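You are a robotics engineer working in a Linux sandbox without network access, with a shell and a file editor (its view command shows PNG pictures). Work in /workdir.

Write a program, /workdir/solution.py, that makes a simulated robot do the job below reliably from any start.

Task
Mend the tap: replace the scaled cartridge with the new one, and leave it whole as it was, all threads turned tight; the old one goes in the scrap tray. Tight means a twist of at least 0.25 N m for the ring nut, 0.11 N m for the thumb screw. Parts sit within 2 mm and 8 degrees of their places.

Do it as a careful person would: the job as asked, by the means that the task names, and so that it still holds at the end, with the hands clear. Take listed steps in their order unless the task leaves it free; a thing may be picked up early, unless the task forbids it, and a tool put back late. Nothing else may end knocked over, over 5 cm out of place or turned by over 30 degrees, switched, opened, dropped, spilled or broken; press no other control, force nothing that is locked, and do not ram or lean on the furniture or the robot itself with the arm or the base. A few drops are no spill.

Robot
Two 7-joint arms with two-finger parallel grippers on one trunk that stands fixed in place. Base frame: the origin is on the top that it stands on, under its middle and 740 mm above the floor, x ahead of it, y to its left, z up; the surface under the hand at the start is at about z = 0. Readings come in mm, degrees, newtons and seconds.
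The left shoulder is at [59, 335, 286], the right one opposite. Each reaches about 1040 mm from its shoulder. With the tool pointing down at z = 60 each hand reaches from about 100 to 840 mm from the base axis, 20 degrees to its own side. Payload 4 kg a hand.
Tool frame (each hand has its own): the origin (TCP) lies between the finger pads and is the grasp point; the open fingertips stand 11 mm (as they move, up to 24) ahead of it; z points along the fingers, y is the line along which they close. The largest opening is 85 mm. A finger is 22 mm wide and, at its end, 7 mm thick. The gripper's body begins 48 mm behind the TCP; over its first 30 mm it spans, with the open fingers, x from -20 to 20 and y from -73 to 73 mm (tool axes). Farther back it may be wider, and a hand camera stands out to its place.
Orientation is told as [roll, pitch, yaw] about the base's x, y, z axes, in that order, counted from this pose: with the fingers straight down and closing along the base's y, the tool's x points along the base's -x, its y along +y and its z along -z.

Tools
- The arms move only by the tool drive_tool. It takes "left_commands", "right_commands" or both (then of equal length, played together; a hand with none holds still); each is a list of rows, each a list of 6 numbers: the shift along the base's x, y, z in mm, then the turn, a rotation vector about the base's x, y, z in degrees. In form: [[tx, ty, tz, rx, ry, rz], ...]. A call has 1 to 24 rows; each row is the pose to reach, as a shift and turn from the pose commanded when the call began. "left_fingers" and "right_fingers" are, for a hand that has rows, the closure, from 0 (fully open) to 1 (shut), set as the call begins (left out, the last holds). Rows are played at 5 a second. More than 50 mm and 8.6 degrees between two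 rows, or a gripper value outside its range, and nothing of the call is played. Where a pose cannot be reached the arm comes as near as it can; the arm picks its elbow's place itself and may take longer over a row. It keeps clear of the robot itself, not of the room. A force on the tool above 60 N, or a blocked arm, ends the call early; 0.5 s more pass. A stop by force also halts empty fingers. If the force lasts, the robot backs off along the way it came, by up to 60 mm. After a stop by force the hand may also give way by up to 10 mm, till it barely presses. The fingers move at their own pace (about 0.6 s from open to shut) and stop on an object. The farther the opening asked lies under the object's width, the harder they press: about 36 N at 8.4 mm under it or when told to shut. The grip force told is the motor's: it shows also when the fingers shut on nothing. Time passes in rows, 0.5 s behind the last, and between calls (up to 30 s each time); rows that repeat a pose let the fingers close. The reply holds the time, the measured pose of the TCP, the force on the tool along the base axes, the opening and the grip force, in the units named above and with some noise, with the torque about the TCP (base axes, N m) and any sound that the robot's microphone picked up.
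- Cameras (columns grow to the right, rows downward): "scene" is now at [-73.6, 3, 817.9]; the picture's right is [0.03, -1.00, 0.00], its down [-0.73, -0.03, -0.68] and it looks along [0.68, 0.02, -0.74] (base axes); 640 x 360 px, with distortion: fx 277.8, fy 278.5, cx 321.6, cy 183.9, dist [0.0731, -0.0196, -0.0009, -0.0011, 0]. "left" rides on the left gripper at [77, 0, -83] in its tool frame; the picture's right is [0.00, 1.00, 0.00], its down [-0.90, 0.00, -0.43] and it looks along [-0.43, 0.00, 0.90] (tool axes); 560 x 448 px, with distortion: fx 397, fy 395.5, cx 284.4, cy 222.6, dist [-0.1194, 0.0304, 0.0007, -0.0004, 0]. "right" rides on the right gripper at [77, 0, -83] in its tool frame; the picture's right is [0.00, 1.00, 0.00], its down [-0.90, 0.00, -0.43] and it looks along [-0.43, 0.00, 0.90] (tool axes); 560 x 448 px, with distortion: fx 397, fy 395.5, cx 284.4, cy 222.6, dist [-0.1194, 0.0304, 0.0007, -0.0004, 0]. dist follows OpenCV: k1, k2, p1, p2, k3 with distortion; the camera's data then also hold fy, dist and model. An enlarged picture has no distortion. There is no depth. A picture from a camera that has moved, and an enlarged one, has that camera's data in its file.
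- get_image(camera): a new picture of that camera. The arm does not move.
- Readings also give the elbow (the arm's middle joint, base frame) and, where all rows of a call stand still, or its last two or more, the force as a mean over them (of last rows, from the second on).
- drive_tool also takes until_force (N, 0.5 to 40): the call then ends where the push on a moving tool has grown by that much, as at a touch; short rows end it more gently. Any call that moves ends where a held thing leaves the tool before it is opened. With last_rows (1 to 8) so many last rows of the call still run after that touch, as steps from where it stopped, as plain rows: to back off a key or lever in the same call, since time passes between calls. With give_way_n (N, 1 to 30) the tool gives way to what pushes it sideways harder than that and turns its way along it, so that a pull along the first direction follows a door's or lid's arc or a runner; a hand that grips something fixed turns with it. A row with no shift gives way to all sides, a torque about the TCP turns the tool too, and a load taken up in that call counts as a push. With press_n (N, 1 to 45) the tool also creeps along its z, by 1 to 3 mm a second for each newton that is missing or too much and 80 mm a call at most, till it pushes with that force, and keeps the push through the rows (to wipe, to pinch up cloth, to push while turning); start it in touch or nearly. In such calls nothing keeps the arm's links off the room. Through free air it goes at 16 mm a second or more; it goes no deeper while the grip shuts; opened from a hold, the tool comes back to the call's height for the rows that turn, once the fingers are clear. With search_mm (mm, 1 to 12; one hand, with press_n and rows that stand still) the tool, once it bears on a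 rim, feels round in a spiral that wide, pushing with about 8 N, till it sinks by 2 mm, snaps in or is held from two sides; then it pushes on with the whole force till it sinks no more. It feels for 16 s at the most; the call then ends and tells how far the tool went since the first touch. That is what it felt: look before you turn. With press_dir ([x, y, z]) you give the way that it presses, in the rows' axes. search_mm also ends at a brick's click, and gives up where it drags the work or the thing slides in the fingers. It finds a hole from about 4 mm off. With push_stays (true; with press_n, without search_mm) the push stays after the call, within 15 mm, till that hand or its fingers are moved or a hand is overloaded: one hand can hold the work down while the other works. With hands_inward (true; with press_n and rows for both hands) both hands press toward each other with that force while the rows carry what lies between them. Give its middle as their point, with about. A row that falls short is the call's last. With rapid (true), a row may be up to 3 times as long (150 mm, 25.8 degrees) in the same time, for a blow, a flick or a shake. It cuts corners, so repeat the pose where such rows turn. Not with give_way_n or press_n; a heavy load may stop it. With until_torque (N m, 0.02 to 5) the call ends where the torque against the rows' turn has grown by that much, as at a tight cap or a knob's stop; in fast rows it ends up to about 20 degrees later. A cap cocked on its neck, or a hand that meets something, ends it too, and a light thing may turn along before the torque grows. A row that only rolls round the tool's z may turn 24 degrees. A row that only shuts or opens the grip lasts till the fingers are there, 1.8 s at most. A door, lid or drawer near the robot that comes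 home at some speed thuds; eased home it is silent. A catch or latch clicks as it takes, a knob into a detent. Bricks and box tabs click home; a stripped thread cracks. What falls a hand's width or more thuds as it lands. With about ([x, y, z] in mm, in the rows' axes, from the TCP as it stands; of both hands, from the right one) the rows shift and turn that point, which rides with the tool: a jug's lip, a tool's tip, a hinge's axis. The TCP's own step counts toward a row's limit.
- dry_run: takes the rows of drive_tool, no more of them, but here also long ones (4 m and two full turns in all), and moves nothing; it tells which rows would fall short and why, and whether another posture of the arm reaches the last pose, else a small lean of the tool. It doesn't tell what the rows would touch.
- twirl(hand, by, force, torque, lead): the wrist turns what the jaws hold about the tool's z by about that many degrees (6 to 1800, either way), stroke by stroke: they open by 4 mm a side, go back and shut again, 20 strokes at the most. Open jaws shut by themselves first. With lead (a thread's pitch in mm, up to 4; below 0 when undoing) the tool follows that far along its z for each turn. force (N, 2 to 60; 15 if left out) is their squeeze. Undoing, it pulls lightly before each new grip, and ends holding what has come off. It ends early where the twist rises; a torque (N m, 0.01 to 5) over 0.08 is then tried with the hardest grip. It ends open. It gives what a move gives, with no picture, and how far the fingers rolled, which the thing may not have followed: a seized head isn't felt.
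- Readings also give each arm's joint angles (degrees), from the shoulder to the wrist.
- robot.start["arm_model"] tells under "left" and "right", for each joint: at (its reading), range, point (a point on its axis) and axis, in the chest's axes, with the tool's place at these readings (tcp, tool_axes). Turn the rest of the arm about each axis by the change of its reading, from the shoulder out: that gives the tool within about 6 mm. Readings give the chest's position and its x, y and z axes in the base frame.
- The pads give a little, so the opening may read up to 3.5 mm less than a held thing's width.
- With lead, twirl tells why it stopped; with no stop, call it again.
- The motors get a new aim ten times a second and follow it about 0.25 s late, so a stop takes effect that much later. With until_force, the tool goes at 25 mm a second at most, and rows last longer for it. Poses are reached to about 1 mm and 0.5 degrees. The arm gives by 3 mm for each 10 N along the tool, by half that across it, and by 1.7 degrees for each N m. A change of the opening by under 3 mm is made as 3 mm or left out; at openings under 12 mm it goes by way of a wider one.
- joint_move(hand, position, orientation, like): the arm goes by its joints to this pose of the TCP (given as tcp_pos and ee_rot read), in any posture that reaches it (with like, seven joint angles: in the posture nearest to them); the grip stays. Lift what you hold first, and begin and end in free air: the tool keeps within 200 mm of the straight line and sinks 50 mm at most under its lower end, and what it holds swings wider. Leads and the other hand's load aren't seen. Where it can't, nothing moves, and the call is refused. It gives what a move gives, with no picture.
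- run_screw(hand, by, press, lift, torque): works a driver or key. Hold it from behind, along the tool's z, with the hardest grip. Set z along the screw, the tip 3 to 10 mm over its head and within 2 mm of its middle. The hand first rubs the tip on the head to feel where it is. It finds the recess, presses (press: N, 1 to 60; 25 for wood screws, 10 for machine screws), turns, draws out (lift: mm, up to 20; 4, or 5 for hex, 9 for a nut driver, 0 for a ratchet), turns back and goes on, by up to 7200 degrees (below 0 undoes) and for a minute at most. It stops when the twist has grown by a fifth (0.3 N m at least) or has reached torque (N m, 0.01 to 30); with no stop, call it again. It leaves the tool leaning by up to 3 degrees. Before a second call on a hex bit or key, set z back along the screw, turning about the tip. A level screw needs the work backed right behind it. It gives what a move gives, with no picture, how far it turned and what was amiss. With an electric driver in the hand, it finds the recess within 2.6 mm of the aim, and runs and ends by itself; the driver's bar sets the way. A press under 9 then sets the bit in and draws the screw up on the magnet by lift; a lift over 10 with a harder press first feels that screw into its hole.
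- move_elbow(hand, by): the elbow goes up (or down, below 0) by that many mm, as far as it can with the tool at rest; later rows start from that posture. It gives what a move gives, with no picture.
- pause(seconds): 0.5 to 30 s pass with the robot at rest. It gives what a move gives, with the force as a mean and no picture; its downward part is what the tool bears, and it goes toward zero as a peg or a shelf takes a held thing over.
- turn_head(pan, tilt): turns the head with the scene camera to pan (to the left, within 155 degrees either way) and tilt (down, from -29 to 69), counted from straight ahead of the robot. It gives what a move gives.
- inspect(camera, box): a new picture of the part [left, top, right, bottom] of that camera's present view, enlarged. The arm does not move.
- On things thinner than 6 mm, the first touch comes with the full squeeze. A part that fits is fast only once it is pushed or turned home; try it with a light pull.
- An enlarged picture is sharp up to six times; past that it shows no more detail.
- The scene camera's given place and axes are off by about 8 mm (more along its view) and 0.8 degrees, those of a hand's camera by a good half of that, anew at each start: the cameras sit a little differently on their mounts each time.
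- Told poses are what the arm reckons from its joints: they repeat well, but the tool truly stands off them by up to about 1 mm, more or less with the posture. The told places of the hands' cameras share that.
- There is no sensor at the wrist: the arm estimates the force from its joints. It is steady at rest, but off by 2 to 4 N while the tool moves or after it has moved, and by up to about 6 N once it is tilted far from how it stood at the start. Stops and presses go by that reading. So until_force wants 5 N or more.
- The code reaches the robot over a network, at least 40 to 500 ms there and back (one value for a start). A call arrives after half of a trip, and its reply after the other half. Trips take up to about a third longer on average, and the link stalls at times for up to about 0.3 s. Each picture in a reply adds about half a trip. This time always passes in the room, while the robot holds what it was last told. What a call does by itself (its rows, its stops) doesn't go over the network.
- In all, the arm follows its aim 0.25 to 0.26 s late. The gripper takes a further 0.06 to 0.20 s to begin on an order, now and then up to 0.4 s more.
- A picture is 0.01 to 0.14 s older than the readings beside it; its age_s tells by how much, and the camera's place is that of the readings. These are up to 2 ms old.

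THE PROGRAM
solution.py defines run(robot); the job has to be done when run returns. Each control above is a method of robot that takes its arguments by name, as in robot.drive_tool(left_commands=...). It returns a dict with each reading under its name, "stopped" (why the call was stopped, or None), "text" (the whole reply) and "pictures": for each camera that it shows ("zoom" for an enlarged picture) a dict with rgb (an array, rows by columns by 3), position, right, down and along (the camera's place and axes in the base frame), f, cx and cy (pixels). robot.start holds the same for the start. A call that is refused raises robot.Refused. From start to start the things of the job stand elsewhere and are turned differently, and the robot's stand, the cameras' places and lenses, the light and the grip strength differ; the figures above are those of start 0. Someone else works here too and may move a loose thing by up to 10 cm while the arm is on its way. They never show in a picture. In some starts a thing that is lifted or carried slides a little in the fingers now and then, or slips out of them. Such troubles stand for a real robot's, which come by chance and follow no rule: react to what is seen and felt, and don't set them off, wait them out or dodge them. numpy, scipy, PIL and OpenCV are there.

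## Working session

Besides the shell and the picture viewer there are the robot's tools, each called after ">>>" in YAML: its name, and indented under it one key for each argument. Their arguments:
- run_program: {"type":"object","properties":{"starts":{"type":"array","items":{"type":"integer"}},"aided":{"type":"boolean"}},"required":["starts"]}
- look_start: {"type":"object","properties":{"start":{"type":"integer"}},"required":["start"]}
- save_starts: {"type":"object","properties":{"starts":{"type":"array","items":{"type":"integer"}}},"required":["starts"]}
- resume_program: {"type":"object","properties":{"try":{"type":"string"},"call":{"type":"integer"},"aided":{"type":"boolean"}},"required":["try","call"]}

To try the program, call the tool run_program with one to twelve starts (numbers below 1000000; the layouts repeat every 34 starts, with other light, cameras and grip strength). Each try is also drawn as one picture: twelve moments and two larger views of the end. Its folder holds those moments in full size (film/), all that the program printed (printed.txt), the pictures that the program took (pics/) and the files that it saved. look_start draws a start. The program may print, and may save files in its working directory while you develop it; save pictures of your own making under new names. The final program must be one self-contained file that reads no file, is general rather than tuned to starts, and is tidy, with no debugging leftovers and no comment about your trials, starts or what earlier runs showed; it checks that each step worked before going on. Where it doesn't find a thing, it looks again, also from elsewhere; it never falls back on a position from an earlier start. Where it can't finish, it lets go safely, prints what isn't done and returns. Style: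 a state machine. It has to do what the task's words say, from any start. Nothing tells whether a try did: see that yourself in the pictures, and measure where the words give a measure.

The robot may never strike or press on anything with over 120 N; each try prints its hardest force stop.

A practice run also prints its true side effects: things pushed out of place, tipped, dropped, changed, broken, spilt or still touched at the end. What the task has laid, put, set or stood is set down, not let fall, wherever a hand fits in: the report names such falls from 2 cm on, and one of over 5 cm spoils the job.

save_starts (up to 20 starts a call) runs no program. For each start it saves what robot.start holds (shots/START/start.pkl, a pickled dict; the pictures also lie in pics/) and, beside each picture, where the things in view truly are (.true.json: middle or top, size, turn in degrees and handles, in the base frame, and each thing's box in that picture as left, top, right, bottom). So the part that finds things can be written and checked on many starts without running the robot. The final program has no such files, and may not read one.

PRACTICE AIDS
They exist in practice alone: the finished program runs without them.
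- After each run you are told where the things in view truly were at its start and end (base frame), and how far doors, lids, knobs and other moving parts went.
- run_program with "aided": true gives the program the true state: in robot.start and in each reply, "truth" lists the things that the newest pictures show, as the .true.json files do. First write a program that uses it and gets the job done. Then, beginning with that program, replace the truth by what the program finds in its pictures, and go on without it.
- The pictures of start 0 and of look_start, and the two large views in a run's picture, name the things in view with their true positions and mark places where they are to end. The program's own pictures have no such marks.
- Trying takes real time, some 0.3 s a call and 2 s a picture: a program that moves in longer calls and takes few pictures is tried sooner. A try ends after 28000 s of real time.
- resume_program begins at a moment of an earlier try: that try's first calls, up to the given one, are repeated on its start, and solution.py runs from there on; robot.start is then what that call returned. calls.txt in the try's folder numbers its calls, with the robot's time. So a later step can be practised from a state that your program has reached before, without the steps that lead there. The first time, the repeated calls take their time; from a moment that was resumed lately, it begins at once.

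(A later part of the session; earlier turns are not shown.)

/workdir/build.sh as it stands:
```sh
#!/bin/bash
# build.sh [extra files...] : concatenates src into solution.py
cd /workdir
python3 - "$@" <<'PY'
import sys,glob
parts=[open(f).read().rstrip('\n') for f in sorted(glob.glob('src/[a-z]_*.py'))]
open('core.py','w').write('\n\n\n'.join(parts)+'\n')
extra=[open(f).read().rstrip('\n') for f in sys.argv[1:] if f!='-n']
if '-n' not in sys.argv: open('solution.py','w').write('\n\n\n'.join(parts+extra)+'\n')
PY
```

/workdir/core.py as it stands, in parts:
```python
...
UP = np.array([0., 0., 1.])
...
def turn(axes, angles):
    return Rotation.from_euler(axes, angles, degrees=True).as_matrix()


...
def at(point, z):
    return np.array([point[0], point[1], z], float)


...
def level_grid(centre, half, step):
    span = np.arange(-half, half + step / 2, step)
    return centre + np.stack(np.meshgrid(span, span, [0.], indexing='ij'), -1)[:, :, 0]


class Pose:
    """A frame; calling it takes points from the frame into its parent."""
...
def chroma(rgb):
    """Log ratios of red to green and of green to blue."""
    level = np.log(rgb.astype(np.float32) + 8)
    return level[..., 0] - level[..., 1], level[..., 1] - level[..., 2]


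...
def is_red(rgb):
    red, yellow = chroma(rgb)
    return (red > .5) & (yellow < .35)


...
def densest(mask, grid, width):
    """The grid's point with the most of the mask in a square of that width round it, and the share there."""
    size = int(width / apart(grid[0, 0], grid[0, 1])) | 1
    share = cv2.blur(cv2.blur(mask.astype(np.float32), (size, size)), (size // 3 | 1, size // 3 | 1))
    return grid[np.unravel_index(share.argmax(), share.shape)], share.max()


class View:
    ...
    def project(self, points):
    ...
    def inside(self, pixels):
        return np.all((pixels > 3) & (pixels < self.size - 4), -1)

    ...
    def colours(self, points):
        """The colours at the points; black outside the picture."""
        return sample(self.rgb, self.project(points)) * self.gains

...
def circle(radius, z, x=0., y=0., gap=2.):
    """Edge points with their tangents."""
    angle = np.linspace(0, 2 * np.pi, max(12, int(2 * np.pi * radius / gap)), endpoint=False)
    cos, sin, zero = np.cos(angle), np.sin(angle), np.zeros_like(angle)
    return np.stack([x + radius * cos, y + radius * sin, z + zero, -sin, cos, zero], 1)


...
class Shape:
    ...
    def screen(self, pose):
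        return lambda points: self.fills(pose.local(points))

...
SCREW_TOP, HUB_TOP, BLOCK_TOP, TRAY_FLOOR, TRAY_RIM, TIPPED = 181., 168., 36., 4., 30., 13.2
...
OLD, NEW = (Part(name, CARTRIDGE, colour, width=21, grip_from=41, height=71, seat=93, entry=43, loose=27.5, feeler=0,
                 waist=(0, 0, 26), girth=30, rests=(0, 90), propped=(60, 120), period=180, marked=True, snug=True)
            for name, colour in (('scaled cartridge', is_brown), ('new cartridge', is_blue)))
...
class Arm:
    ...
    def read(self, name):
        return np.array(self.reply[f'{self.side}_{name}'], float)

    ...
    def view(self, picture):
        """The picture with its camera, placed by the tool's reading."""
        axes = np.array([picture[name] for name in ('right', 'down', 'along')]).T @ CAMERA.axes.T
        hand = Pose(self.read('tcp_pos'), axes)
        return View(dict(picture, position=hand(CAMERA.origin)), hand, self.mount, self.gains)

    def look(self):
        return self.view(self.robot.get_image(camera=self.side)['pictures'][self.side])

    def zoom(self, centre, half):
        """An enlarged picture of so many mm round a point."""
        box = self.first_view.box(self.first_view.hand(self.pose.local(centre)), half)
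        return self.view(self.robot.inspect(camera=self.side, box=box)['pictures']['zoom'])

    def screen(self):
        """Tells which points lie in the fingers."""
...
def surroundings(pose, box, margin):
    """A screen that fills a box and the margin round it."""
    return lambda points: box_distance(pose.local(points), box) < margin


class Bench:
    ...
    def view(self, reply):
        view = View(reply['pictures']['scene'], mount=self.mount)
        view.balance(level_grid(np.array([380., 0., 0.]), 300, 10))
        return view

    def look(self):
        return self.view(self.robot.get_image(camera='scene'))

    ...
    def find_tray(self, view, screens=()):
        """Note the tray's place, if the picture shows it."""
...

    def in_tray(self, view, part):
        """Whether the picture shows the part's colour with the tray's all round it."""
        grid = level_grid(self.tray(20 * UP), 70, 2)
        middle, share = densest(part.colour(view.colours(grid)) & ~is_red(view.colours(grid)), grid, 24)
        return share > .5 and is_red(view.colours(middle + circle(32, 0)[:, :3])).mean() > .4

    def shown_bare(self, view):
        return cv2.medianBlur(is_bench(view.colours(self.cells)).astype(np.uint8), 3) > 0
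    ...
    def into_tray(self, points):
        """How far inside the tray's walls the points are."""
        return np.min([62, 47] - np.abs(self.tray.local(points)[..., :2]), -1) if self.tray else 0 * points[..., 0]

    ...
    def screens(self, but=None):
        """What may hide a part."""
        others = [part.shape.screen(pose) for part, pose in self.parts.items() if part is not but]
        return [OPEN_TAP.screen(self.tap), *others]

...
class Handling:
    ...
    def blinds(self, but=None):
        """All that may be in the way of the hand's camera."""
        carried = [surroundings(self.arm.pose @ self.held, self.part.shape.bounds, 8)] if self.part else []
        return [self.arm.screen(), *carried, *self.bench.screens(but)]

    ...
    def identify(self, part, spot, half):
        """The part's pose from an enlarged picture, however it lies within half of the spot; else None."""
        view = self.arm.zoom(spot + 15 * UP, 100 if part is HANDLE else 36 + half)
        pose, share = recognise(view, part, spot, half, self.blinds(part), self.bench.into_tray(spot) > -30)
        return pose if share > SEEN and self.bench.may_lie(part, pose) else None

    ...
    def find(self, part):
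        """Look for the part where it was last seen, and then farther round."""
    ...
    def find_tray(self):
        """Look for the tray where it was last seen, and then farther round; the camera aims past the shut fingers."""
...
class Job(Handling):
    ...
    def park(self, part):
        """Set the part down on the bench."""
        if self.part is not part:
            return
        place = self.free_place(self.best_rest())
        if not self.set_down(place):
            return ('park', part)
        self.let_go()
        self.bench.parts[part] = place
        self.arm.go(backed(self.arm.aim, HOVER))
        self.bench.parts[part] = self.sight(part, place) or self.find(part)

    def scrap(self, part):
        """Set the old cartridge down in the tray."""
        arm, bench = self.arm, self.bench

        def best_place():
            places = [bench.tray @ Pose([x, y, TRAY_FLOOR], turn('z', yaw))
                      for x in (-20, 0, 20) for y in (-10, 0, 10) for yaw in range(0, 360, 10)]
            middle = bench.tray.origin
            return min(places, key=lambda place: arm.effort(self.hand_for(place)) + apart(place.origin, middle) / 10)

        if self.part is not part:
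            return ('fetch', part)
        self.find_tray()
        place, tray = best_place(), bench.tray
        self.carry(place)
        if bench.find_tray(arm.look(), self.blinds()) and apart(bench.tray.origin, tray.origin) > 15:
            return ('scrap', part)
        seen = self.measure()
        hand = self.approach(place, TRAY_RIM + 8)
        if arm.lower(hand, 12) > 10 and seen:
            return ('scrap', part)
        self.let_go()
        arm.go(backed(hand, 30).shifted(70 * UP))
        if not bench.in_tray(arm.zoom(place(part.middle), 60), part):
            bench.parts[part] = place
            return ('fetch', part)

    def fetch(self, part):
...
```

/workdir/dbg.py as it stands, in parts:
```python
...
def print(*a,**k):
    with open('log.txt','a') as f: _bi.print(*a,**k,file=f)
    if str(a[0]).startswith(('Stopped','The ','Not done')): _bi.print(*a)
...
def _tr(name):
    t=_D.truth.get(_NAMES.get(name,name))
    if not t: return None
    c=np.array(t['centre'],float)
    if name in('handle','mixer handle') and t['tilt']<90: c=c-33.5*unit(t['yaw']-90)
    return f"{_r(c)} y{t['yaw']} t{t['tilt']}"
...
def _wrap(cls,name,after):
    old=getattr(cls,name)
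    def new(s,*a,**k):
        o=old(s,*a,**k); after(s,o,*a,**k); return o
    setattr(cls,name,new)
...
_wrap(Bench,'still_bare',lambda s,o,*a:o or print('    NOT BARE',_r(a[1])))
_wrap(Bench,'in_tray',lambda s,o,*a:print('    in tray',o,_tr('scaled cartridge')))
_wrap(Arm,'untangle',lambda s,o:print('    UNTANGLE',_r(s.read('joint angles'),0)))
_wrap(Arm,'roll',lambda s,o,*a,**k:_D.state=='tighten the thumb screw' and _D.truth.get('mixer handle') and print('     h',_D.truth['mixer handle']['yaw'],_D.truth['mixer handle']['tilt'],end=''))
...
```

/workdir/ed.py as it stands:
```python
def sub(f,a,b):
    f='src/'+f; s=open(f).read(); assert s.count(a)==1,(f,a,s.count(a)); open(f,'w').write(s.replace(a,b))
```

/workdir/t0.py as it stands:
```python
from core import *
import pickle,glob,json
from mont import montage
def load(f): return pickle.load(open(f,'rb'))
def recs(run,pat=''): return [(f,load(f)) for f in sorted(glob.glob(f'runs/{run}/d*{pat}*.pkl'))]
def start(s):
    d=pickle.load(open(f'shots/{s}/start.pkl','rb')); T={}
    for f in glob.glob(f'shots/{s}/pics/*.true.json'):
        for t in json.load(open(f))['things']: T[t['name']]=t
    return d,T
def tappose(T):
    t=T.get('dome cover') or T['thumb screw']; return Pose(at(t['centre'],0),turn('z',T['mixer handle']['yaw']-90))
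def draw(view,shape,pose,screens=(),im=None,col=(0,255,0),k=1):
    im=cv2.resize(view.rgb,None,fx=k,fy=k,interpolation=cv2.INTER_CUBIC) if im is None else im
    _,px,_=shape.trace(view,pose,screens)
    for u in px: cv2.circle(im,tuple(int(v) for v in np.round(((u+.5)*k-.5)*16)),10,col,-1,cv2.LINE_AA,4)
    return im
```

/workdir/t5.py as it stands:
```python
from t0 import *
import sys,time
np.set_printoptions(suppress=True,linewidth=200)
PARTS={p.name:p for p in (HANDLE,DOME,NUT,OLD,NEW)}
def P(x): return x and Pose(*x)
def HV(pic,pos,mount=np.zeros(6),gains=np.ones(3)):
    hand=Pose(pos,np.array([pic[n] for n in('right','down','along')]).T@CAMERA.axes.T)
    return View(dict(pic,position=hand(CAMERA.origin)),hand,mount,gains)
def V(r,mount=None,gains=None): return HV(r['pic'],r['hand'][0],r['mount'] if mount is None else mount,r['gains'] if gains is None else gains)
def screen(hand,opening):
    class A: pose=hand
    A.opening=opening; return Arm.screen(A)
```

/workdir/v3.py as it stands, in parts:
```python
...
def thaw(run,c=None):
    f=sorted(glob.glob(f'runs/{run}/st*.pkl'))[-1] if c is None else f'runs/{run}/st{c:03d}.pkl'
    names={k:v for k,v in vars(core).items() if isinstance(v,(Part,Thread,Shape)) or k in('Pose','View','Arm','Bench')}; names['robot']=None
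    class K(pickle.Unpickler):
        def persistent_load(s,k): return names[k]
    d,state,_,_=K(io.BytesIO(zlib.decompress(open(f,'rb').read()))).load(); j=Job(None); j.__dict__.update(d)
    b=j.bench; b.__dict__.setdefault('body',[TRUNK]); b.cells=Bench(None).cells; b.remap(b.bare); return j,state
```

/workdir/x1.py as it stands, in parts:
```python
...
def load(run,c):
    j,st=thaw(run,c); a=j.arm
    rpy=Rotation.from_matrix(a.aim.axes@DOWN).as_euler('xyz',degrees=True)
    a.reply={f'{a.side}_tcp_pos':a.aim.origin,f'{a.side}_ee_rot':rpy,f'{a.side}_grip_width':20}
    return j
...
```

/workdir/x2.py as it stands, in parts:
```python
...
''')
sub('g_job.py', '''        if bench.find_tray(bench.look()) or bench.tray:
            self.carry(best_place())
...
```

```bash
cd /workdir && cat > x9.py <<'E'
from t5 import *
import core
for run in sorted(glob.glob('runs/068*')+glob.glob('runs/057*')):
    out=[]
    for f in sorted(glob.glob(run+'/d0[0-3]*.pkl')):
        d=pickle.load(open(f,'rb'))
        if not(d['state'].startswith('scrap') and d['kind']=='get_image' and d['cam']!='scene'): continue
        v=V(d); tr=d['truth'].get('scrap')
        if not tr: continue
        tap=P(d['tap']); tray=Pose(at(np.array(tr['top'],float),0),turn('z',tap.yaw+90))
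        inner=level_grid(UP*TRAY_RIM,1,.1).reshape(-1,3)*[58,43,1]
        pts=tray(inner); ok=v.inside(v.project(pts)); red,yel=chroma(v.colours(pts[ok]))
        w=tap(level_grid(UP*36,1,.1).reshape(-1,3)*[50,80,1]); ok=v.inside(v.project(w)); c=v.colours(w[ok]) if ok.any() else np.zeros((1,3)); wr,wy=chroma(c)
        new=lambda r,y:(r>.3)&(r-y>.25)
        out.append(f"old {np.mean((red>.5)&(yel<.35)):.2f} new {new(red,yel).mean():.2f} wood {new(wr,wy).mean():.2f} max(r-y) {np.percentile((wr-wy)[wr>.2],99) if (wr>.2).any() else 0:.2f}")
    print(run[5:],out[:2])
E
python3 x9.py; grep -n "is_red" src/*.py
```

```text
057_start58 ['old 0.52 new 0.54 wood 0.00 max(r-y) 0.00']
057_start59 ['old 0.51 new 0.52 wood 0.00 max(r-y) 0.00']
057_start62 ['old 0.51 new 0.52 wood 0.00 max(r-y) 0.00']
057_start65 ['old 0.51 new 0.53 wood 0.00 max(r-y) 0.00']
057_start66 []
057_start69 ['old 0.52 new 0.53 wood 0.00 max(r-y) 0.00']
057_start70 ['old 0.69 new 0.94 wood 0.00 max(r-y) -0.14']
057_start73 ['old 0.96 new 0.98 wood 0.00 max(r-y) -0.19']
057_start80 ['old 0.76 new 0.78 wood 0.00 max(r-y) 0.00']
057_start83 ['old 0.87 new 0.99 wood 0.00 max(r-y) -0.11']
057_start95 ['old 0.80 new 0.95 wood 0.00 max(r-y) -0.07']
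057_start97 ['old 0.87 new 0.95 wood 0.00 max(r-y) -0.14']
068_start24 ['old 1.00 new 1.00 wood 0.00 max(r-y) -0.12', 'old 0.51 new 0.52 wood 0.00 max(r-y) 0.00']
068_start25 ['old 1.00 new 1.00 wood 0.00 max(r-y) -0.14', 'old 0.54 new 0.55 wood 0.00 max(r-y) 0.00']
068_start28 ['old 1.00 new 1.00 wood 0.00 max(r-y) -0.13', 'old 0.55 new 0.55 wood 0.00 max(r-y) 0.00']
068_start40 ['old 0.95 new 0.97 wood 0.00 max(r-y) -0.17', 'old 0.74 new 0.77 wood 0.00 max(r-y) 0.00']
068_start46 ['old 0.96 new 0.96 wood 0.00 max(r-y) -0.12', 'old 0.73 new 0.74 wood 0.00 max(r-y) 0.00']
068_start54 ['old 0.24 new 0.79 wood 0.00 max(r-y) -0.18', 'old 0.11 new 0.15 wood 0.00 max(r-y) -0.17']
068_start55 ['old 0.97 new 0.97 wood 0.00 max(r-y) -0.14', 'old 0.96 new 0.97 wood 0.00 max(r-y) -0.14']
068_start61 ['old 0.25 new 0.82 wood 0.00 max(r-y) -0.16', 'old 0.07 new 0.16 wood 0.00 max(r-y) -0.12']
068_start63 ['old 0.43 new 0.85 wood 0.00 max(r-y) -0.14', 'old 0.63 new 0.95 wood 0.00 max(r-y) -0.15']
068_start64 ['old 0.25 new 0.80 wood 0.00 max(r-y) -0.12', 'old 0.11 new 0.15 wood 0.00 max(r-y) -0.09']
068_start67 ['old 0.58 new 0.86 wood 0.00 max(r-y) -0.12', 'old 0.82 new 0.94 wood 0.00 max(r-y) -0.14']
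068_start94 ['old 0.58 new 0.88 wood 0.00 max(r-y) -0.12', 'old 0.82 new 0.93 wood 0.00 max(r-y) -0.12']
src/b_vision.py:33:def is_red(rgb):
src/e_bench.py:59:        middle, red = densest(is_red(view.colours(grid)), grid, 100)
src/e_bench.py:65:                             lambda pose, shifts: is_red(view.colours(pose(inner) + shifts)).mean(1) ** 2)
src/e_bench.py:73:        middle, share = densest(part.colour(view.colours(grid)) & ~is_red(view.colours(grid)), grid, 24)
src/e_bench.py:74:        return share > .5 and is_red(view.colours(middle + circle(32, 0)[:, :3])).mean() > .4
src/e_bench.py:116:        odd = part.colour(colours) & ~np.select(grounds, [is_red(colours), is_wood(colours), is_bench(colours)], True)
```

```bash
cd /workdir && for s in 54 61 64; do awk '/== scrap/{f=1} /== fetch the new/{exit} f' runs/068_start$s/log.txt | cut -c1-150; done; python3 - <<'E'
import pickle,cv2,glob,numpy as np
ims=[]
for f in sorted(glob.glob('runs/068_start54/d0[0-3]*.pkl')):
    d=pickle.load(open(f,'rb'))
    if d['state'].startswith('scrap') and d['kind']=='get_image' and d['cam']!='scene': ims.append(cv2.resize(d['pic']['rgb'],(420,336)))
cv2.imwrite('v.png',np.hstack(ims)[...,::-1])
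E
```

```text
== scrap the scaled cartridge c147 t345 j[32.0, 10.0, 21.0, 116.0, -5.0, 55.0, 2.0]
    tray True [346.9, -42.3, -0.4] y90.0 t0.0 true [350.0, -40.0, 4.0]
    tray False [346.9, -42.3, -0.4] y90.0 t0.0 true [350.0, -40.0, 4.0]
    tray False [346.9, -42.3, -0.4] y90.0 t0.0 true [350.0, -40.0, 4.0]
    tray True [351.9, -38.3, -0.4] y90.0 t0.0 true [350.0, -40.0, 4.0]
    tray True [351.9, -39.3, -0.4] y90.0 t0.0 true [350.0, -40.0, 4.0]
    held [-0.98, 0.08, 78.47] [-85.2, -0.1, -180.0] => [350.7, -38.3, 157.0] y-135.0 t0.5 [0.43, 0.74] true [351.0, -38.0, 193.0] y-139.0 t0
      [368] drive  p[353.3, -39.0, 81.9] r[0.0, -0.2, 135.4] F[-1.9, -0.9, 1.4] w9.9 stopped in row 9 (left hand): changed by as much as was aske  
    in tray True [359.0, -44.0, 39.0] y-134.0 t13
== scrap the scaled cartridge c144 t342 j[12.0, 10.0, -2.0, 115.0, 0.0, 54.0, -4.0]
    tray True [350.7, -33.6, -0.2] y90.0 t0.0 true [350.0, -40.0, 4.0]
    tray False [350.7, -33.6, -0.2] y90.0 t0.0 true [350.0, -40.0, 4.0]
    tray False [350.7, -33.6, -0.2] y90.0 t0.0 true [350.0, -40.0, 4.0]
    tray True [351.7, -37.6, -0.2] y90.0 t0.0 true [350.0, -40.0, 4.0]
    tray True [350.7, -38.6, -0.2] y90.0 t0.0 true [350.0, -40.0, 4.0]
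    held [0.33, -0.04, 64.86] [-79.6, -0.1, 180.0] => [351.5, -38.1, 171.1] y-129.5 t0.0 [0.82, 0.82] true [351.0, -38.0, 207.0] y-130.0 t0
      [365] drive  p[351.5, -37.3, 68.9] r[0.0, 0.0, 129.6] F[0.7, 0.1, 1.2] w20.7 stopped in row 8 (left hand): changed by as much as was aske  
    in tray True [351.0, -38.0, 40.0] y-130.0 t0
== scrap the scaled cartridge c143 t359 j[35.0, 10.0, 24.0, 116.0, -5.0, 55.0, 2.0]
    tray True [354.7, -37.8, -0.2] y90.0 t0.0 true [350.0, -40.0, 4.0]
    tray False [354.7, -37.8, -0.2] y90.0 t0.0 true [350.0, -40.0, 4.0]
    tray False [354.7, -37.8, -0.2] y90.0 t0.0 true [350.0, -40.0, 4.0]
    tray True [348.7, -37.8, -0.2] y90.0 t0.0 true [350.0, -40.0, 4.0]
    tray True [351.7, -38.8, -0.2] y90.0 t0.0 true [350.0, -40.0, 4.0]
    held [0.73, -0.02, 64.63] [-79.1, -0.7, -180.0] => [348.7, -38.0, 171.4] y-129.3 t0.6 [0.77, 0.77] true [349.0, -38.0, 207.0] y-130.0 t1
      [384] drive  p[349.3, -38.0, 69.1] r[-0.2, -0.7, 128.9] F[-0.7, -1.2, 1.3] w20.3 stopped in row 9 (left hand): changed by as much as was aske  
    in tray True [349.0, -38.0, 40.0] y-130.0 t0
```

View /workdir/v.png

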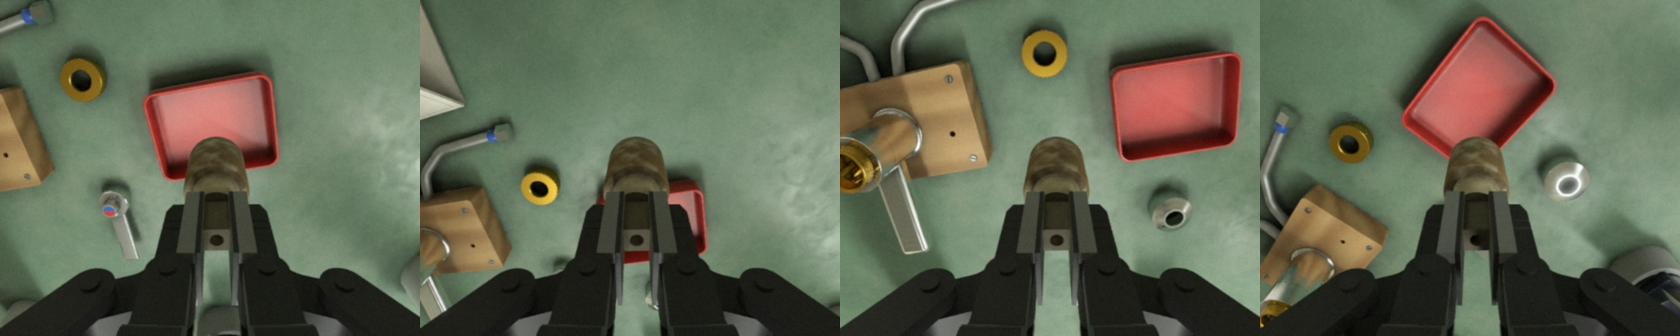

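```bash
cd /workdir && python3 - <<'E'
from ed import sub
sub('b_vision.py', """    return (red > .5) & (yellow < .35)
""", """    return (red > .3) & (red - yellow > .25)
""")
sub('e_bench.py', '''    def in_tray(self, view, part):
        """Whether the picture shows the part's colour with the tray's all round it."""
        grid = level_grid(self.tray(20 * UP), 70, 2)
        middle, share = densest(part.colour(view.colours(grid)) & ~is_red(view.colours(grid)), grid, 24)
        return share > .5 and is_red(view.colours(middle + circle(32, 0)[:, :3])).mean() > .4

''', '')
sub('g_job.py', """        if not bench.in_tray(arm.zoom(place(part.middle), 60), part):
            bench.parts[part] = place
            return ('fetch', part)
""", """        bench.parts[part] = place
        bench.find_tray(arm.look(), self.blinds())
        bench.parts[part] = self.identify(part, place.origin, 24) or self.find(part)
        if bench.into_tray(bench.parts[part](part.middle)) < 8:
            return ('fetch', part)
""")
s=open('dbg.py').read()
s=s.replace("_wrap(Bench,'in_tray',lambda s,o,*a:print('    in tray',o,_tr('scaled cartridge')))\n","")
open('dbg.py','w').write(s)
E
./build.sh -n; cat > x10.py <<'E'
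from v3 import *
import core
# tray finding on all stored pictures, scene and hand
for run in sorted(glob.glob('runs/068*')+glob.glob('runs/057*')):
    out=[]
    sts=sorted(glob.glob(run+'/st*.pkl'))
    j,_=thaw(run[5:],int(sts[3][-7:-4]))
    for f in sorted(glob.glob(run+'/d0[0-3]*.pkl')):
        d=pickle.load(open(f,'rb'))
        if not(d['state'].startswith('scrap') and d['kind']=='get_image'): continue
        tr=d['truth'].get('scrap')
        if d['cam']=='scene': v=j.bench.view({'pictures':{'scene':d['pic']}}); sc=()
        else:
            v=V(d); hand=P(d['hand']); sc=[screen(hand,d['width']),surroundings(hand@P(d['held']),OLD.shape.bounds,8),*j.bench.screens()]
        ok=j.bench.find_tray(v,sc)
        out.append(f"{d['cam'][0]} {ok and tr and (j.bench.tray.origin-tr['top'])[:2].round()}")
    print(run[5:],out[:6])
E
python3 x10.py
```

```text
057_start58 ['s False', 'r [2. 0.]']
057_start59 ['s False', 'r [-1.  0.]']
057_start62 ['s False', 'r [-1.  1.]']
057_start65 ['s False', 'r [-0.  3.]']
057_start66 ['s False']
057_start69 ['s False', 'r [-1.  3.]']
057_start70 ['s [5. 2.]', 'l [ 2. -2.]']
057_start73 ['s False', 'r [-1.  2.]']
057_start80 ['s False', 'r [ 2. -0.]']
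057_start83 ['s [-5. 14.]', 'r [ 3. -1.]']
057_start95 ['s [ 1. -1.]', 'l [ 2. -2.]']
057_start97 ['s [1. 4.]', 'r [-0.  1.]']
068_start24 ['s False', 'r [-3.  3.]', 'r [-1.  4.]']
068_start25 ['s False', 'r [-2.  1.]', 'r [ 5. -0.]']
068_start28 ['s False', 'r [-2. -2.]', 'r [ 5. -1.]']
068_start40 ['s False', 'r [ 0. -1.]', 'r [ 3. -1.]']
068_start46 ['s False', 'r [-1.  2.]', 'r [3. 2.]']
068_start54 ['s [-3. -2.]', 'l [ 4. -1.]', 'l False', 'l [2. 2.]', 'l [-0. -0.]']
068_start55 ['s False', 'r [-1. -1.]', 'r [-1.  2.]']
068_start61 ['s [1. 6.]', 'l [4. 2.]', 'l False', 'l [2. 2.]', 'l [2. 1.]']
068_start63 ['s [-0.  0.]', 'r [3. 2.]', 'r [-1.  1.]', 's [-0.  3.]', 'r [ 2. -4.]', 'r [2. 1.]']
068_start64 ['s [5. 5.]', 'l [ 4. -1.]', 'l False', 'l [2. 2.]', 'l [2. 1.]']
068_start67 ['s [ 1. 10.]', 'r [4. 1.]', 'r [3. 1.]']
068_start94 ['s [1. 8.]', 'r [4. 1.]', 'r [ 3. -2.]']
```

```bash
cd /workdir && cat res.py | cut -c1-100; cat mkres.py; ls runs/068_start63/st*.pkl | head -14; cat exp.py | head -30
```

```text
RESUME=b'eJztnAt8VNWdx2cyeYD4WakKxa264PJhUwuCj4pa2jsSXiUkEHy1rrt0khkyE0ISZiYQoGypyiM6baVcCtpSuspnfRR
import sys,base64
d=open(f'runs/{sys.argv[1]}/st{int(sys.argv[2]):03d}.pkl','rb').read()
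open('res.py','w').write(f"RESUME={base64.b64encode(d)!r}\n")
runs/068_start63/st001.pkl
runs/068_start63/st029.pkl
runs/068_start63/st057.pkl
runs/068_start63/st066.pkl
runs/068_start63/st076.pkl
runs/068_start63/st083.pkl
runs/068_start63/st094.pkl
runs/068_start63/st118.pkl
runs/068_start63/st127.pkl
runs/068_start63/st143.pkl
runs/068_start63/st150.pkl
runs/068_start63/st163.pkl
runs/068_start63/st175.pkl
runs/068_start63/st188.pkl
def EXPERIMENT(j):
    try: _until(j,('scrap',OLD),('scrap',OLD))
    except Stuck as e: print('Stopped',e)
```

```bash
cd /workdir && python3 mkres.py 068_start63 150 && ./build.sh dbg.py res.py && grep -c . solution.py
```

```text
1581
```

>>> resume_program:
  try: "068_start63"
  call: 150
  aided: true

```text
start 63: the program ran to its end; ended at 820 s after 201 calls; force stops 0; side effects: none; picture: runs/069_start63/film.png
truly, at the start (base frame, mm): new cartridge middle [395.0, -118.0, 36.0], turned -2.0 degrees; mixer handle middle [347.0, -250.0, 162.0], turned -90.0 degrees; dome cover middle [380.0, -250.0, 131.0], turned -90.0 degrees; thumb screw middle [380.0, -250.0, 169.0], turned -90.0 degrees; scrap top [350.0, -540.0, 4.0], turned -90.0 degrees; scrap tray middle [350.0, -540.0, 15.0], turned -90.0 degrees; cartridge holder middle [350.0, -35.0, 9.0], turned -90.0 degrees; tap leaflet middle [632.0, -250.0, 133.0], turned -95.0 degrees
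truly, at the end (base frame, mm): new cartridge middle [381.0, -250.0, 128.0], turned -90.0 degrees; mixer handle middle [347.0, -249.0, 162.0], turned -90.0 degrees; dome cover middle [380.0, -250.0, 131.0], turned -90.0 degrees; thumb screw middle [380.0, -250.0, 169.0], turned -71.0 degrees; scaled cartridge middle [353.0, -541.0, 40.0], turned -140.0 degrees; scrap top [350.0, -540.0, 4.0], turned -90.0 degrees; tap leaflet middle [632.0, -250.0, 133.0], turned -95.0 degrees; cartridge holder middle [350.0, -35.0, 9.0], turned -90.0 degrees; scrap tray middle [350.0, -540.0, 15.0], turned -90.0 degrees
The tap is mended.
detours: []
```

```bash
cd /workdir && awk '/== scrap/{f=1} /== fetch the new/{exit} f' runs/069_start63/log.txt | cut -c1-170; ls runs | tail -3; ./build.sh && python3 -c "import ast;ast.parse(open('solution.py').read())" && wc -l solution.py && awk 'length>120' solution.py | wc -l; python3 -m pyflakes solution.py 2>&1 | head; grep -n -i "truth\|open(\|pickle\|print(" solution.py; cat src/a_geometry.py | head -40
```

```text
== scrap the scaled cartridge c150 t352 j[5.0, 10.0, -10.0, 115.0, 2.0, 54.0, -6.0]
    tray True [349.9, -537.0, 0.1] y90.0 t0.0 true [350.0, -540.0, 4.0]
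    tray True [352.9, -541.0, 0.1] y90.0 t0.0 true [350.0, -540.0, 4.0]
    tray True [351.9, -539.0, 0.1] y90.0 t0.0 true [350.0, -540.0, 4.0]
    held [0.32, 0.25, 64.54] [-100.1, -0.0, 179.7] => [353.0, -540.7, 171.6] y-140.1 t0.0 [0.83, 0.83] true [354.0, -541.0, 206.0] y-140.0 t0
      [371] drive  p[352.7, -540.6, 69.1] r[0.0, -0.1, 140.0] F[-1.1, 0.7, 0.5] w20.5 stopped in row 8 (right hand): changed by as much as was ask  
    tray True [350.9, -539.0, 0.1] y90.0 t0.0 true [350.0, -540.0, 4.0]
    identify [353.0, -541.0, 4.0] [352.2, -540.3, 4.1] y40.0 t0.0 [0.67, 0.19] true [353.0, -541.0, 40.0] y-140.0 t0
068_start67
068_start94
069_start63
1774 solution.py
0
python3.13: No module named pyflakes
1459:                print(f'Stopped: {reason}.')
1466:        print('Not done: ' + '; '.join(map(label, undone)) if undone else 'The tap is mended.')
1770:            print(f'The hand could not withdraw: {reason}')
"""Mend the mixer tap: take it apart, scrap the scaled cartridge, fit the new one and put it together.

One arm does the work. The scene camera finds the tap, the hand's camera is calibrated on it, and
every part is measured by fitting a model of its edges to the pictures. Units: mm, degrees, newtons.
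"""
from collections import Counter
from contextlib import suppress
from dataclasses import dataclass
from itertools import product

import cv2
import numpy as np
from scipy.optimize import least_squares
from scipy.spatial.transform import Rotation

UP = np.array([0., 0., 1.])
DOWN = np.diag([-1., 1., -1.])


class Stuck(Exception):
    """The job cannot go on."""


class OutOfReach(Stuck):
    """The arm does not get to a pose."""


class Dropped(Exception):
    """The part has left the fingers."""


# ---------------------------------------------------------------- geometry

def turn(axes, angles):
    return Rotation.from_euler(axes, angles, degrees=True).as_matrix()


def wrap(angle, period=360.):
    return (angle + period / 2) % period - period / 2
```

>>> run_program:
  starts: [100,101,102,103,104,105,106,107,108,109,110,111]

```text
start 100: the program ran to its end; ended at 917 s after 411 calls; force stops 0; side effects: none; picture: runs/070_start100/film.png
truly, at the start (base frame, mm): new cartridge middle [395.0, -142.0, 36.0], turned -18.0 degrees; mixer handle middle [600.0, -3.0, 162.0], turned 0.0 degrees; dome cover middle [600.0, 30.0, 131.0], turned 0.0 degrees; thumb screw middle [600.0, 30.0, 169.0], turned 0.0 degrees; scrap top [890.0, 0.0, 4.0], turned 0.0 degrees; cartridge holder middle [385.0, 0.0, 9.0], turned 0.0 degrees; tap leaflet middle [723.0, 300.0, 133.0], turned 6.0 degrees
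truly, at the end (base frame, mm): mixer handle middle [598.0, -3.0, 162.0], turned -3.0 degrees; dome cover middle [600.0, 30.0, 131.0], turned 0.0 degrees; thumb screw middle [600.0, 30.0, 169.0], turned 3.0 degrees; scaled cartridge middle [891.0, 1.0, 40.0], turned -13.0 degrees; scrap top [890.0, 0.0, 4.0], turned 0.0 degrees; cartridge holder middle [385.0, 0.0, 9.0], turned 0.0 degrees; tap leaflet middle [723.0, 300.0, 133.0], turned 6.0 degrees; scrap tray middle [890.0, 0.0, 15.0], turned 0.0 degrees
The tap is mended.

start 101: the program ran to its end; ended at 803 s after 343 calls; force stops 0; side effects: none; picture: runs/070_start101/film.png
truly, at the start (base frame, mm): new cartridge middle [206.0, -81.0, 36.0], turned -75.0 degrees; mixer handle middle [347.0, -250.0, 162.0], turned -90.0 degrees; dome cover middle [380.0, -250.0, 131.0], turned -90.0 degrees; thumb screw middle [380.0, -250.0, 169.0], turned -90.0 degrees; scrap top [350.0, -540.0, 4.0], turned -90.0 degrees; cartridge holder middle [350.0, -35.0, 9.0], turned -90.0 degrees; scrap tray middle [350.0, -540.0, 15.0], turned -90.0 degrees; tap leaflet middle [623.0, -199.0, 133.0], turned -90.0 degrees
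truly, at the end (base frame, mm): mixer handle middle [347.0, -249.0, 162.0], turned -91.0 degrees; dome cover middle [380.0, -250.0, 131.0], turned -90.0 degrees; thumb screw middle [380.0, -250.0, 169.0], turned -105.0 degrees; scaled cartridge middle [354.0, -541.0, 40.0], turned -141.0 degrees; scrap top [350.0, -540.0, 4.0], turned -90.0 degrees; tap leaflet middle [623.0, -199.0, 133.0], turned -90.0 degrees; cartridge holder middle [350.0, -35.0, 9.0], turned -90.0 degrees; scrap tray middle [350.0, -540.0, 15.0], turned -90.0 degrees
The tap is mended.

start 102: the program ran to its end; ended at 901 s after 350 calls; force stops 0; side effects: none; picture: runs/070_start102/film.png
truly, at the start (base frame, mm): new cartridge middle [532.0, -74.0, 36.0], turned 127.0 degrees; mixer handle middle [600.0, -3.0, 162.0], turned 0.0 degrees; dome cover middle [600.0, 30.0, 131.0], turned 0.0 degrees; thumb screw middle [600.0, 30.0, 169.0], turned 0.0 degrees; scrap top [890.0, 0.0, 4.0], turned 0.0 degrees; tap leaflet middle [616.0, 346.0, 133.0], turned 3.0 degrees; cartridge holder middle [385.0, 0.0, 9.0], turned 0.0 degrees
truly, at the end (base frame, mm): new cartridge middle [600.0, 30.0, 128.0], turned 180.0 degrees; mixer handle middle [600.0, -3.0, 162.0], turned 0.0 degrees; dome cover middle [600.0, 30.0, 131.0], turned -2.0 degrees; thumb screw middle [600.0, 30.0, 169.0], turned 40.0 degrees; scaled cartridge middle [891.0, 9.0, 39.0], turned -20.0 degrees; scrap top [890.0, 0.0, 4.0], turned 0.0 degrees; cartridge holder middle [385.0, 0.0, 9.0], turned 0.0 degrees; tap leaflet middle [616.0, 346.0, 133.0], turned 3.0 degrees; scrap tray middle [890.0, 0.0, 15.0], turned 0.0 degrees
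The tap is mended.

start 103: the program ran to its end; ended at 645 s after 283 calls; force stops 0; side effects: mt new does not stay where it was left; picture: runs/070_start103/film.png
truly, at the start (base frame, mm): new cartridge middle [422.0, 106.0, 36.0], turned -97.0 degrees; mixer handle middle [600.0, -3.0, 162.0], turned 0.0 degrees; dome cover middle [600.0, 30.0, 131.0], turned 0.0 degrees; thumb screw middle [600.0, 30.0, 169.0], turned 0.0 degrees; scrap top [890.0, 0.0, 4.0], turned 0.0 degrees; cartridge holder middle [385.0, 0.0, 9.0], turned 0.0 degrees; tap leaflet middle [573.0, 281.0, 133.0], turned 5.0 degrees
truly, at the end (base frame, mm): new cartridge middle [748.0, -210.0, 5.0], turned -127.0 degrees; mixer handle middle [524.0, -168.0, 13.0], turned -2.0 degrees; ring nut middle [420.0, -120.0, 10.0], turned 163.0 degrees; dome cover middle [645.0, -165.0, 15.0], turned 0.0 degrees; thumb screw middle [525.0, -135.0, 20.0], turned 77.0 degrees; scaled cartridge middle [891.0, 10.0, 39.0], turned -19.0 degrees; scrap top [890.0, 0.0, 4.0], turned 0.0 degrees; tap leaflet middle [573.0, 281.0, 133.0], turned 5.0 degrees
Stopped: the new cartridge is nowhere to be seen.
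Not done: put on the new cartridge; push home the new cartridge; fetch the ring nut; put on the ring nut; tighten the ring nut; fetch the dome cover; put on the dome cover; push home the dome cover; fetch the handle; put on the handle; tighten the thumb screw; check

start 104: the program ran to its end; ended at 872 s after 342 calls; force stops 0; side effects: none; picture: runs/070_start104/film.png
truly, at the start (base frame, mm): new cartridge middle [230.0, 345.0, 36.0], turned -113.0 degrees; mixer handle middle [347.0, 250.0, 162.0], turned -90.0 degrees; dome cover middle [380.0, 250.0, 131.0], turned -90.0 degrees; thumb screw middle [380.0, 250.0, 169.0], turned -90.0 degrees; scrap top [350.0, -40.0, 4.0], turned -90.0 degrees; cartridge holder middle [350.0, 465.0, 9.0], turned -90.0 degrees; scrap tray middle [350.0, -40.0, 15.0], turned -90.0 degrees
truly, at the end (base frame, mm): new cartridge middle [381.0, 249.0, 128.0], turned -90.0 degrees; mixer handle middle [347.0, 249.0, 162.0], turned -90.0 degrees; dome cover middle [380.0, 250.0, 131.0], turned -89.0 degrees; thumb screw middle [380.0, 250.0, 169.0], turned -49.0 degrees; scaled cartridge middle [350.0, -41.0, 40.0], turned -131.0 degrees; scrap top [350.0, -40.0, 4.0], turned -90.0 degrees; cartridge holder middle [350.0, 465.0, 9.0], turned -90.0 degrees; tap leaflet middle [665.0, 145.0, 133.0], turned -97.0 degrees; scrap tray middle [350.0, -40.0, 15.0], turned -90.0 degrees
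The tap is mended.

start 105: the program ran to its end; ended at 904 s after 366 calls; force stops 0; side effects: none; picture: runs/070_start105/film.png
truly, at the start (base frame, mm): new cartridge middle [556.0, -42.0, 36.0], turned -119.0 degrees; mixer handle middle [600.0, -3.0, 162.0], turned 0.0 degrees; dome cover middle [600.0, 30.0, 131.0], turned 0.0 degrees; thumb screw middle [600.0, 30.0, 169.0], turned 0.0 degrees; scrap top [890.0, 0.0, 4.0], turned 0.0 degrees; cartridge holder middle [385.0, 0.0, 9.0], turned 0.0 degrees
truly, at the end (base frame, mm): new cartridge middle [601.0, 30.0, 128.0], turned -1.0 degrees; mixer handle middle [600.0, -3.0, 162.0], turned -1.0 degrees; dome cover middle [600.0, 30.0, 131.0], turned -1.0 degrees; thumb screw middle [600.0, 30.0, 169.0], turned 41.0 degrees; scaled cartridge middle [888.0, -2.0, 40.0], turned -11.0 degrees; scrap top [890.0, 0.0, 4.0], turned 0.0 degrees; tap leaflet middle [684.0, 305.0, 133.0], turned -10.0 degrees; cartridge holder middle [385.0, 0.0, 9.0], turned 0.0 degrees; scrap tray middle [890.0, 0.0, 15.0], turned 0.0 degrees
The tap is mended.

start 106: the program ran to its end; ended at 797 s after 339 calls; force stops 0; side effects: none; picture: runs/070_start106/film.png
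truly, at the start (base frame, mm): new cartridge middle [454.0, 76.0, 36.0], turned 93.0 degrees; mixer handle middle [600.0, -3.0, 162.0], turned 0.0 degrees; dome cover middle [600.0, 30.0, 131.0], turned 0.0 degrees; thumb screw middle [600.0, 30.0, 169.0], turned 0.0 degrees; scrap top [890.0, 0.0, 4.0], turned 0.0 degrees; cartridge holder middle [385.0, 0.0, 9.0], turned 0.0 degrees
truly, at the end (base frame, mm): new cartridge middle [601.0, 30.0, 128.0], turned 0.0 degrees; mixer handle middle [600.0, -3.0, 162.0], turned 0.0 degrees; dome cover middle [600.0, 30.0, 131.0], turned 1.0 degrees; thumb screw middle [600.0, 30.0, 169.0], turned 19.0 degrees; scaled cartridge middle [887.0, 0.0, 40.0], turned -19.0 degrees; scrap top [890.0, 0.0, 4.0], turned 0.0 degrees; tap leaflet middle [664.0, 290.0, 133.0], turned 1.0 degrees; cartridge holder middle [385.0, 0.0, 9.0], turned 0.0 degrees; scrap tray middle [890.0, 0.0, 15.0], turned 0.0 degrees
The tap is mended.

start 107: the program ran to its end; ended at 776 s after 344 calls; force stops 0; side effects: none; picture: runs/070_start107/film.png
truly, at the start (base frame, mm): new cartridge middle [448.0, 109.0, 33.0], turned 81.0 degrees; mixer handle middle [500.0, -3.0, 162.0], turned 0.0 degrees; dome cover middle [500.0, 30.0, 131.0], turned 0.0 degrees; thumb screw middle [500.0, 30.0, 169.0], turned 0.0 degrees; scrap top [790.0, 0.0, 4.0], turned 0.0 degrees; cartridge holder middle [285.0, 0.0, 9.0], turned 0.0 degrees; tap leaflet middle [585.0, 332.0, 133.0], turned -2.0 degrees
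truly, at the end (base frame, mm): new cartridge middle [501.0, 30.0, 128.0], turned 2.0 degrees; mixer handle middle [501.0, -3.0, 162.0], turned 1.0 degrees; dome cover middle [500.0, 30.0, 131.0], turned 0.0 degrees; thumb screw middle [500.0, 30.0, 169.0], turned 44.0 degrees; scaled cartridge middle [787.0, -5.0, 39.0], turned -20.0 degrees; scrap top [790.0, 0.0, 4.0], turned 0.0 degrees; cartridge holder middle [285.0, 0.0, 9.0], turned 0.0 degrees; tap leaflet middle [585.0, 332.0, 133.0], turned -2.0 degrees; scrap tray middle [790.0, 0.0, 15.0], turned 0.0 degrees
The tap is mended.

start 108: the program ran to its end; ended at 802 s after 350 calls; force stops 0; side effects: none; picture: runs/070_start108/film.png
truly, at the start (base frame, mm): new cartridge middle [422.0, 114.0, 36.0], turned 79.0 degrees; mixer handle middle [500.0, -3.0, 162.0], turned 0.0 degrees; dome cover middle [500.0, 30.0, 131.0], turned 0.0 degrees; thumb screw middle [500.0, 30.0, 169.0], turned 0.0 degrees; scrap top [790.0, 0.0, 4.0], turned 0.0 degrees; tap leaflet middle [574.0, 305.0, 133.0], turned 6.0 degrees; cartridge holder middle [285.0, 0.0, 9.0], turned 0.0 degrees
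truly, at the end (base frame, mm): new cartridge middle [500.0, 30.0, 128.0], turned -1.0 degrees; mixer handle middle [500.0, -3.0, 162.0], turned -1.0 degrees; dome cover middle [500.0, 30.0, 131.0], turned 10.0 degrees; thumb screw middle [500.0, 30.0, 169.0], turned 44.0 degrees; scaled cartridge middle [792.0, 8.0, 39.0], turned -20.0 degrees; scrap top [790.0, 0.0, 4.0], turned 0.0 degrees; tap leaflet middle [574.0, 305.0, 133.0], turned 6.0 degrees; cartridge holder middle [285.0, 0.0, 9.0], turned 0.0 degrees; scrap tray middle [790.0, 0.0, 15.0], turned 0.0 degrees
The tap is mended.

start 109: the program ran to its end; ended at 793 s after 345 calls; force stops 0; side effects: none; picture: runs/070_start109/film.png
truly, at the start (base frame, mm): new cartridge middle [216.0, 239.0, 36.0], turned 178.0 degrees; mixer handle middle [347.0, 250.0, 162.0], turned -90.0 degrees; dome cover middle [380.0, 250.0, 131.0], turned -90.0 degrees; thumb screw middle [380.0, 250.0, 169.0], turned -90.0 degrees; scrap top [350.0, -40.0, 4.0], turned -90.0 degrees; scrap tray middle [350.0, -40.0, 15.0], turned -90.0 degrees; cartridge holder middle [350.0, 465.0, 9.0], turned -90.0 degrees; tap leaflet middle [694.0, 355.0, 133.0], turned -92.0 degrees
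truly, at the end (base frame, mm): new cartridge middle [380.0, 250.0, 128.0], turned -86.0 degrees; mixer handle middle [346.0, 248.0, 162.0], turned -86.0 degrees; dome cover middle [380.0, 250.0, 131.0], turned -90.0 degrees; thumb screw middle [380.0, 250.0, 169.0], turned -25.0 degrees; scaled cartridge middle [351.0, -41.0, 40.0], turned -131.0 degrees; scrap top [350.0, -40.0, 4.0], turned -90.0 degrees; cartridge holder middle [350.0, 465.0, 9.0], turned -90.0 degrees; tap leaflet middle [694.0, 355.0, 133.0], turned -92.0 degrees; scrap tray middle [350.0, -40.0, 15.0], turned -90.0 degrees
The tap is mended.

start 110: the program ran to its end; ended at 902 s after 360 calls; force stops 0; side effects: none; picture: runs/070_start110/film.png
truly, at the start (base frame, mm): new cartridge middle [492.0, -90.0, 36.0], turned -67.0 degrees; mixer handle middle [600.0, -3.0, 162.0], turned 0.0 degrees; dome cover middle [600.0, 30.0, 131.0], turned 0.0 degrees; thumb screw middle [600.0, 30.0, 169.0], turned 0.0 degrees; scrap top [890.0, 0.0, 4.0], turned 0.0 degrees; cartridge holder middle [385.0, 0.0, 9.0], turned 0.0 degrees; tap leaflet middle [565.0, 298.0, 133.0], turned 12.0 degrees
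truly, at the end (base frame, mm): new cartridge middle [601.0, 30.0, 128.0], turned 0.0 degrees; mixer handle middle [600.0, -3.0, 162.0], turned 0.0 degrees; dome cover middle [600.0, 30.0, 131.0], turned -3.0 degrees; thumb screw middle [600.0, 30.0, 169.0], turned -1.0 degrees; scaled cartridge middle [888.0, 1.0, 40.0], turned -17.0 degrees; scrap top [890.0, 0.0, 4.0], turned 0.0 degrees; tap leaflet middle [565.0, 298.0, 133.0], turned 12.0 degrees; cartridge holder middle [385.0, 0.0, 9.0], turned 0.0 degrees; scrap tray middle [890.0, 0.0, 15.0], turned 0.0 degrees
The tap is mended.

start 111: the program ran to its end; ended at 916 s after 410 calls; force stops 0; side effects: none; picture: runs/070_start111/film.png
truly, at the start (base frame, mm): new cartridge middle [458.0, 87.0, 36.0], turned -100.0 degrees; mixer handle middle [600.0, -3.0, 162.0], turned 0.0 degrees; dome cover middle [600.0, 30.0, 131.0], turned 0.0 degrees; thumb screw middle [600.0, 30.0, 169.0], turned 0.0 degrees; scrap top [890.0, 0.0, 4.0], turned 0.0 degrees; cartridge holder middle [385.0, 0.0, 9.0], turned 0.0 degrees
truly, at the end (base frame, mm): new cartridge middle [600.0, 30.0, 128.0], turned -180.0 degrees; mixer handle middle [600.0, -4.0, 162.0], turned 0.0 degrees; dome cover middle [600.0, 30.0, 131.0], turned 3.0 degrees; thumb screw middle [600.0, 30.0, 169.0], turned 59.0 degrees; scaled cartridge middle [887.0, -7.0, 39.0], turned -11.0 degrees; scrap top [890.0, 0.0, 4.0], turned 0.0 degrees; cartridge holder middle [385.0, 0.0, 9.0], turned 0.0 degrees; tap leaflet middle [663.0, 351.0, 133.0], turned -1.0 degrees; scrap tray middle [890.0, 0.0, 15.0], turned 0.0 degrees
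The tap is mended.
```

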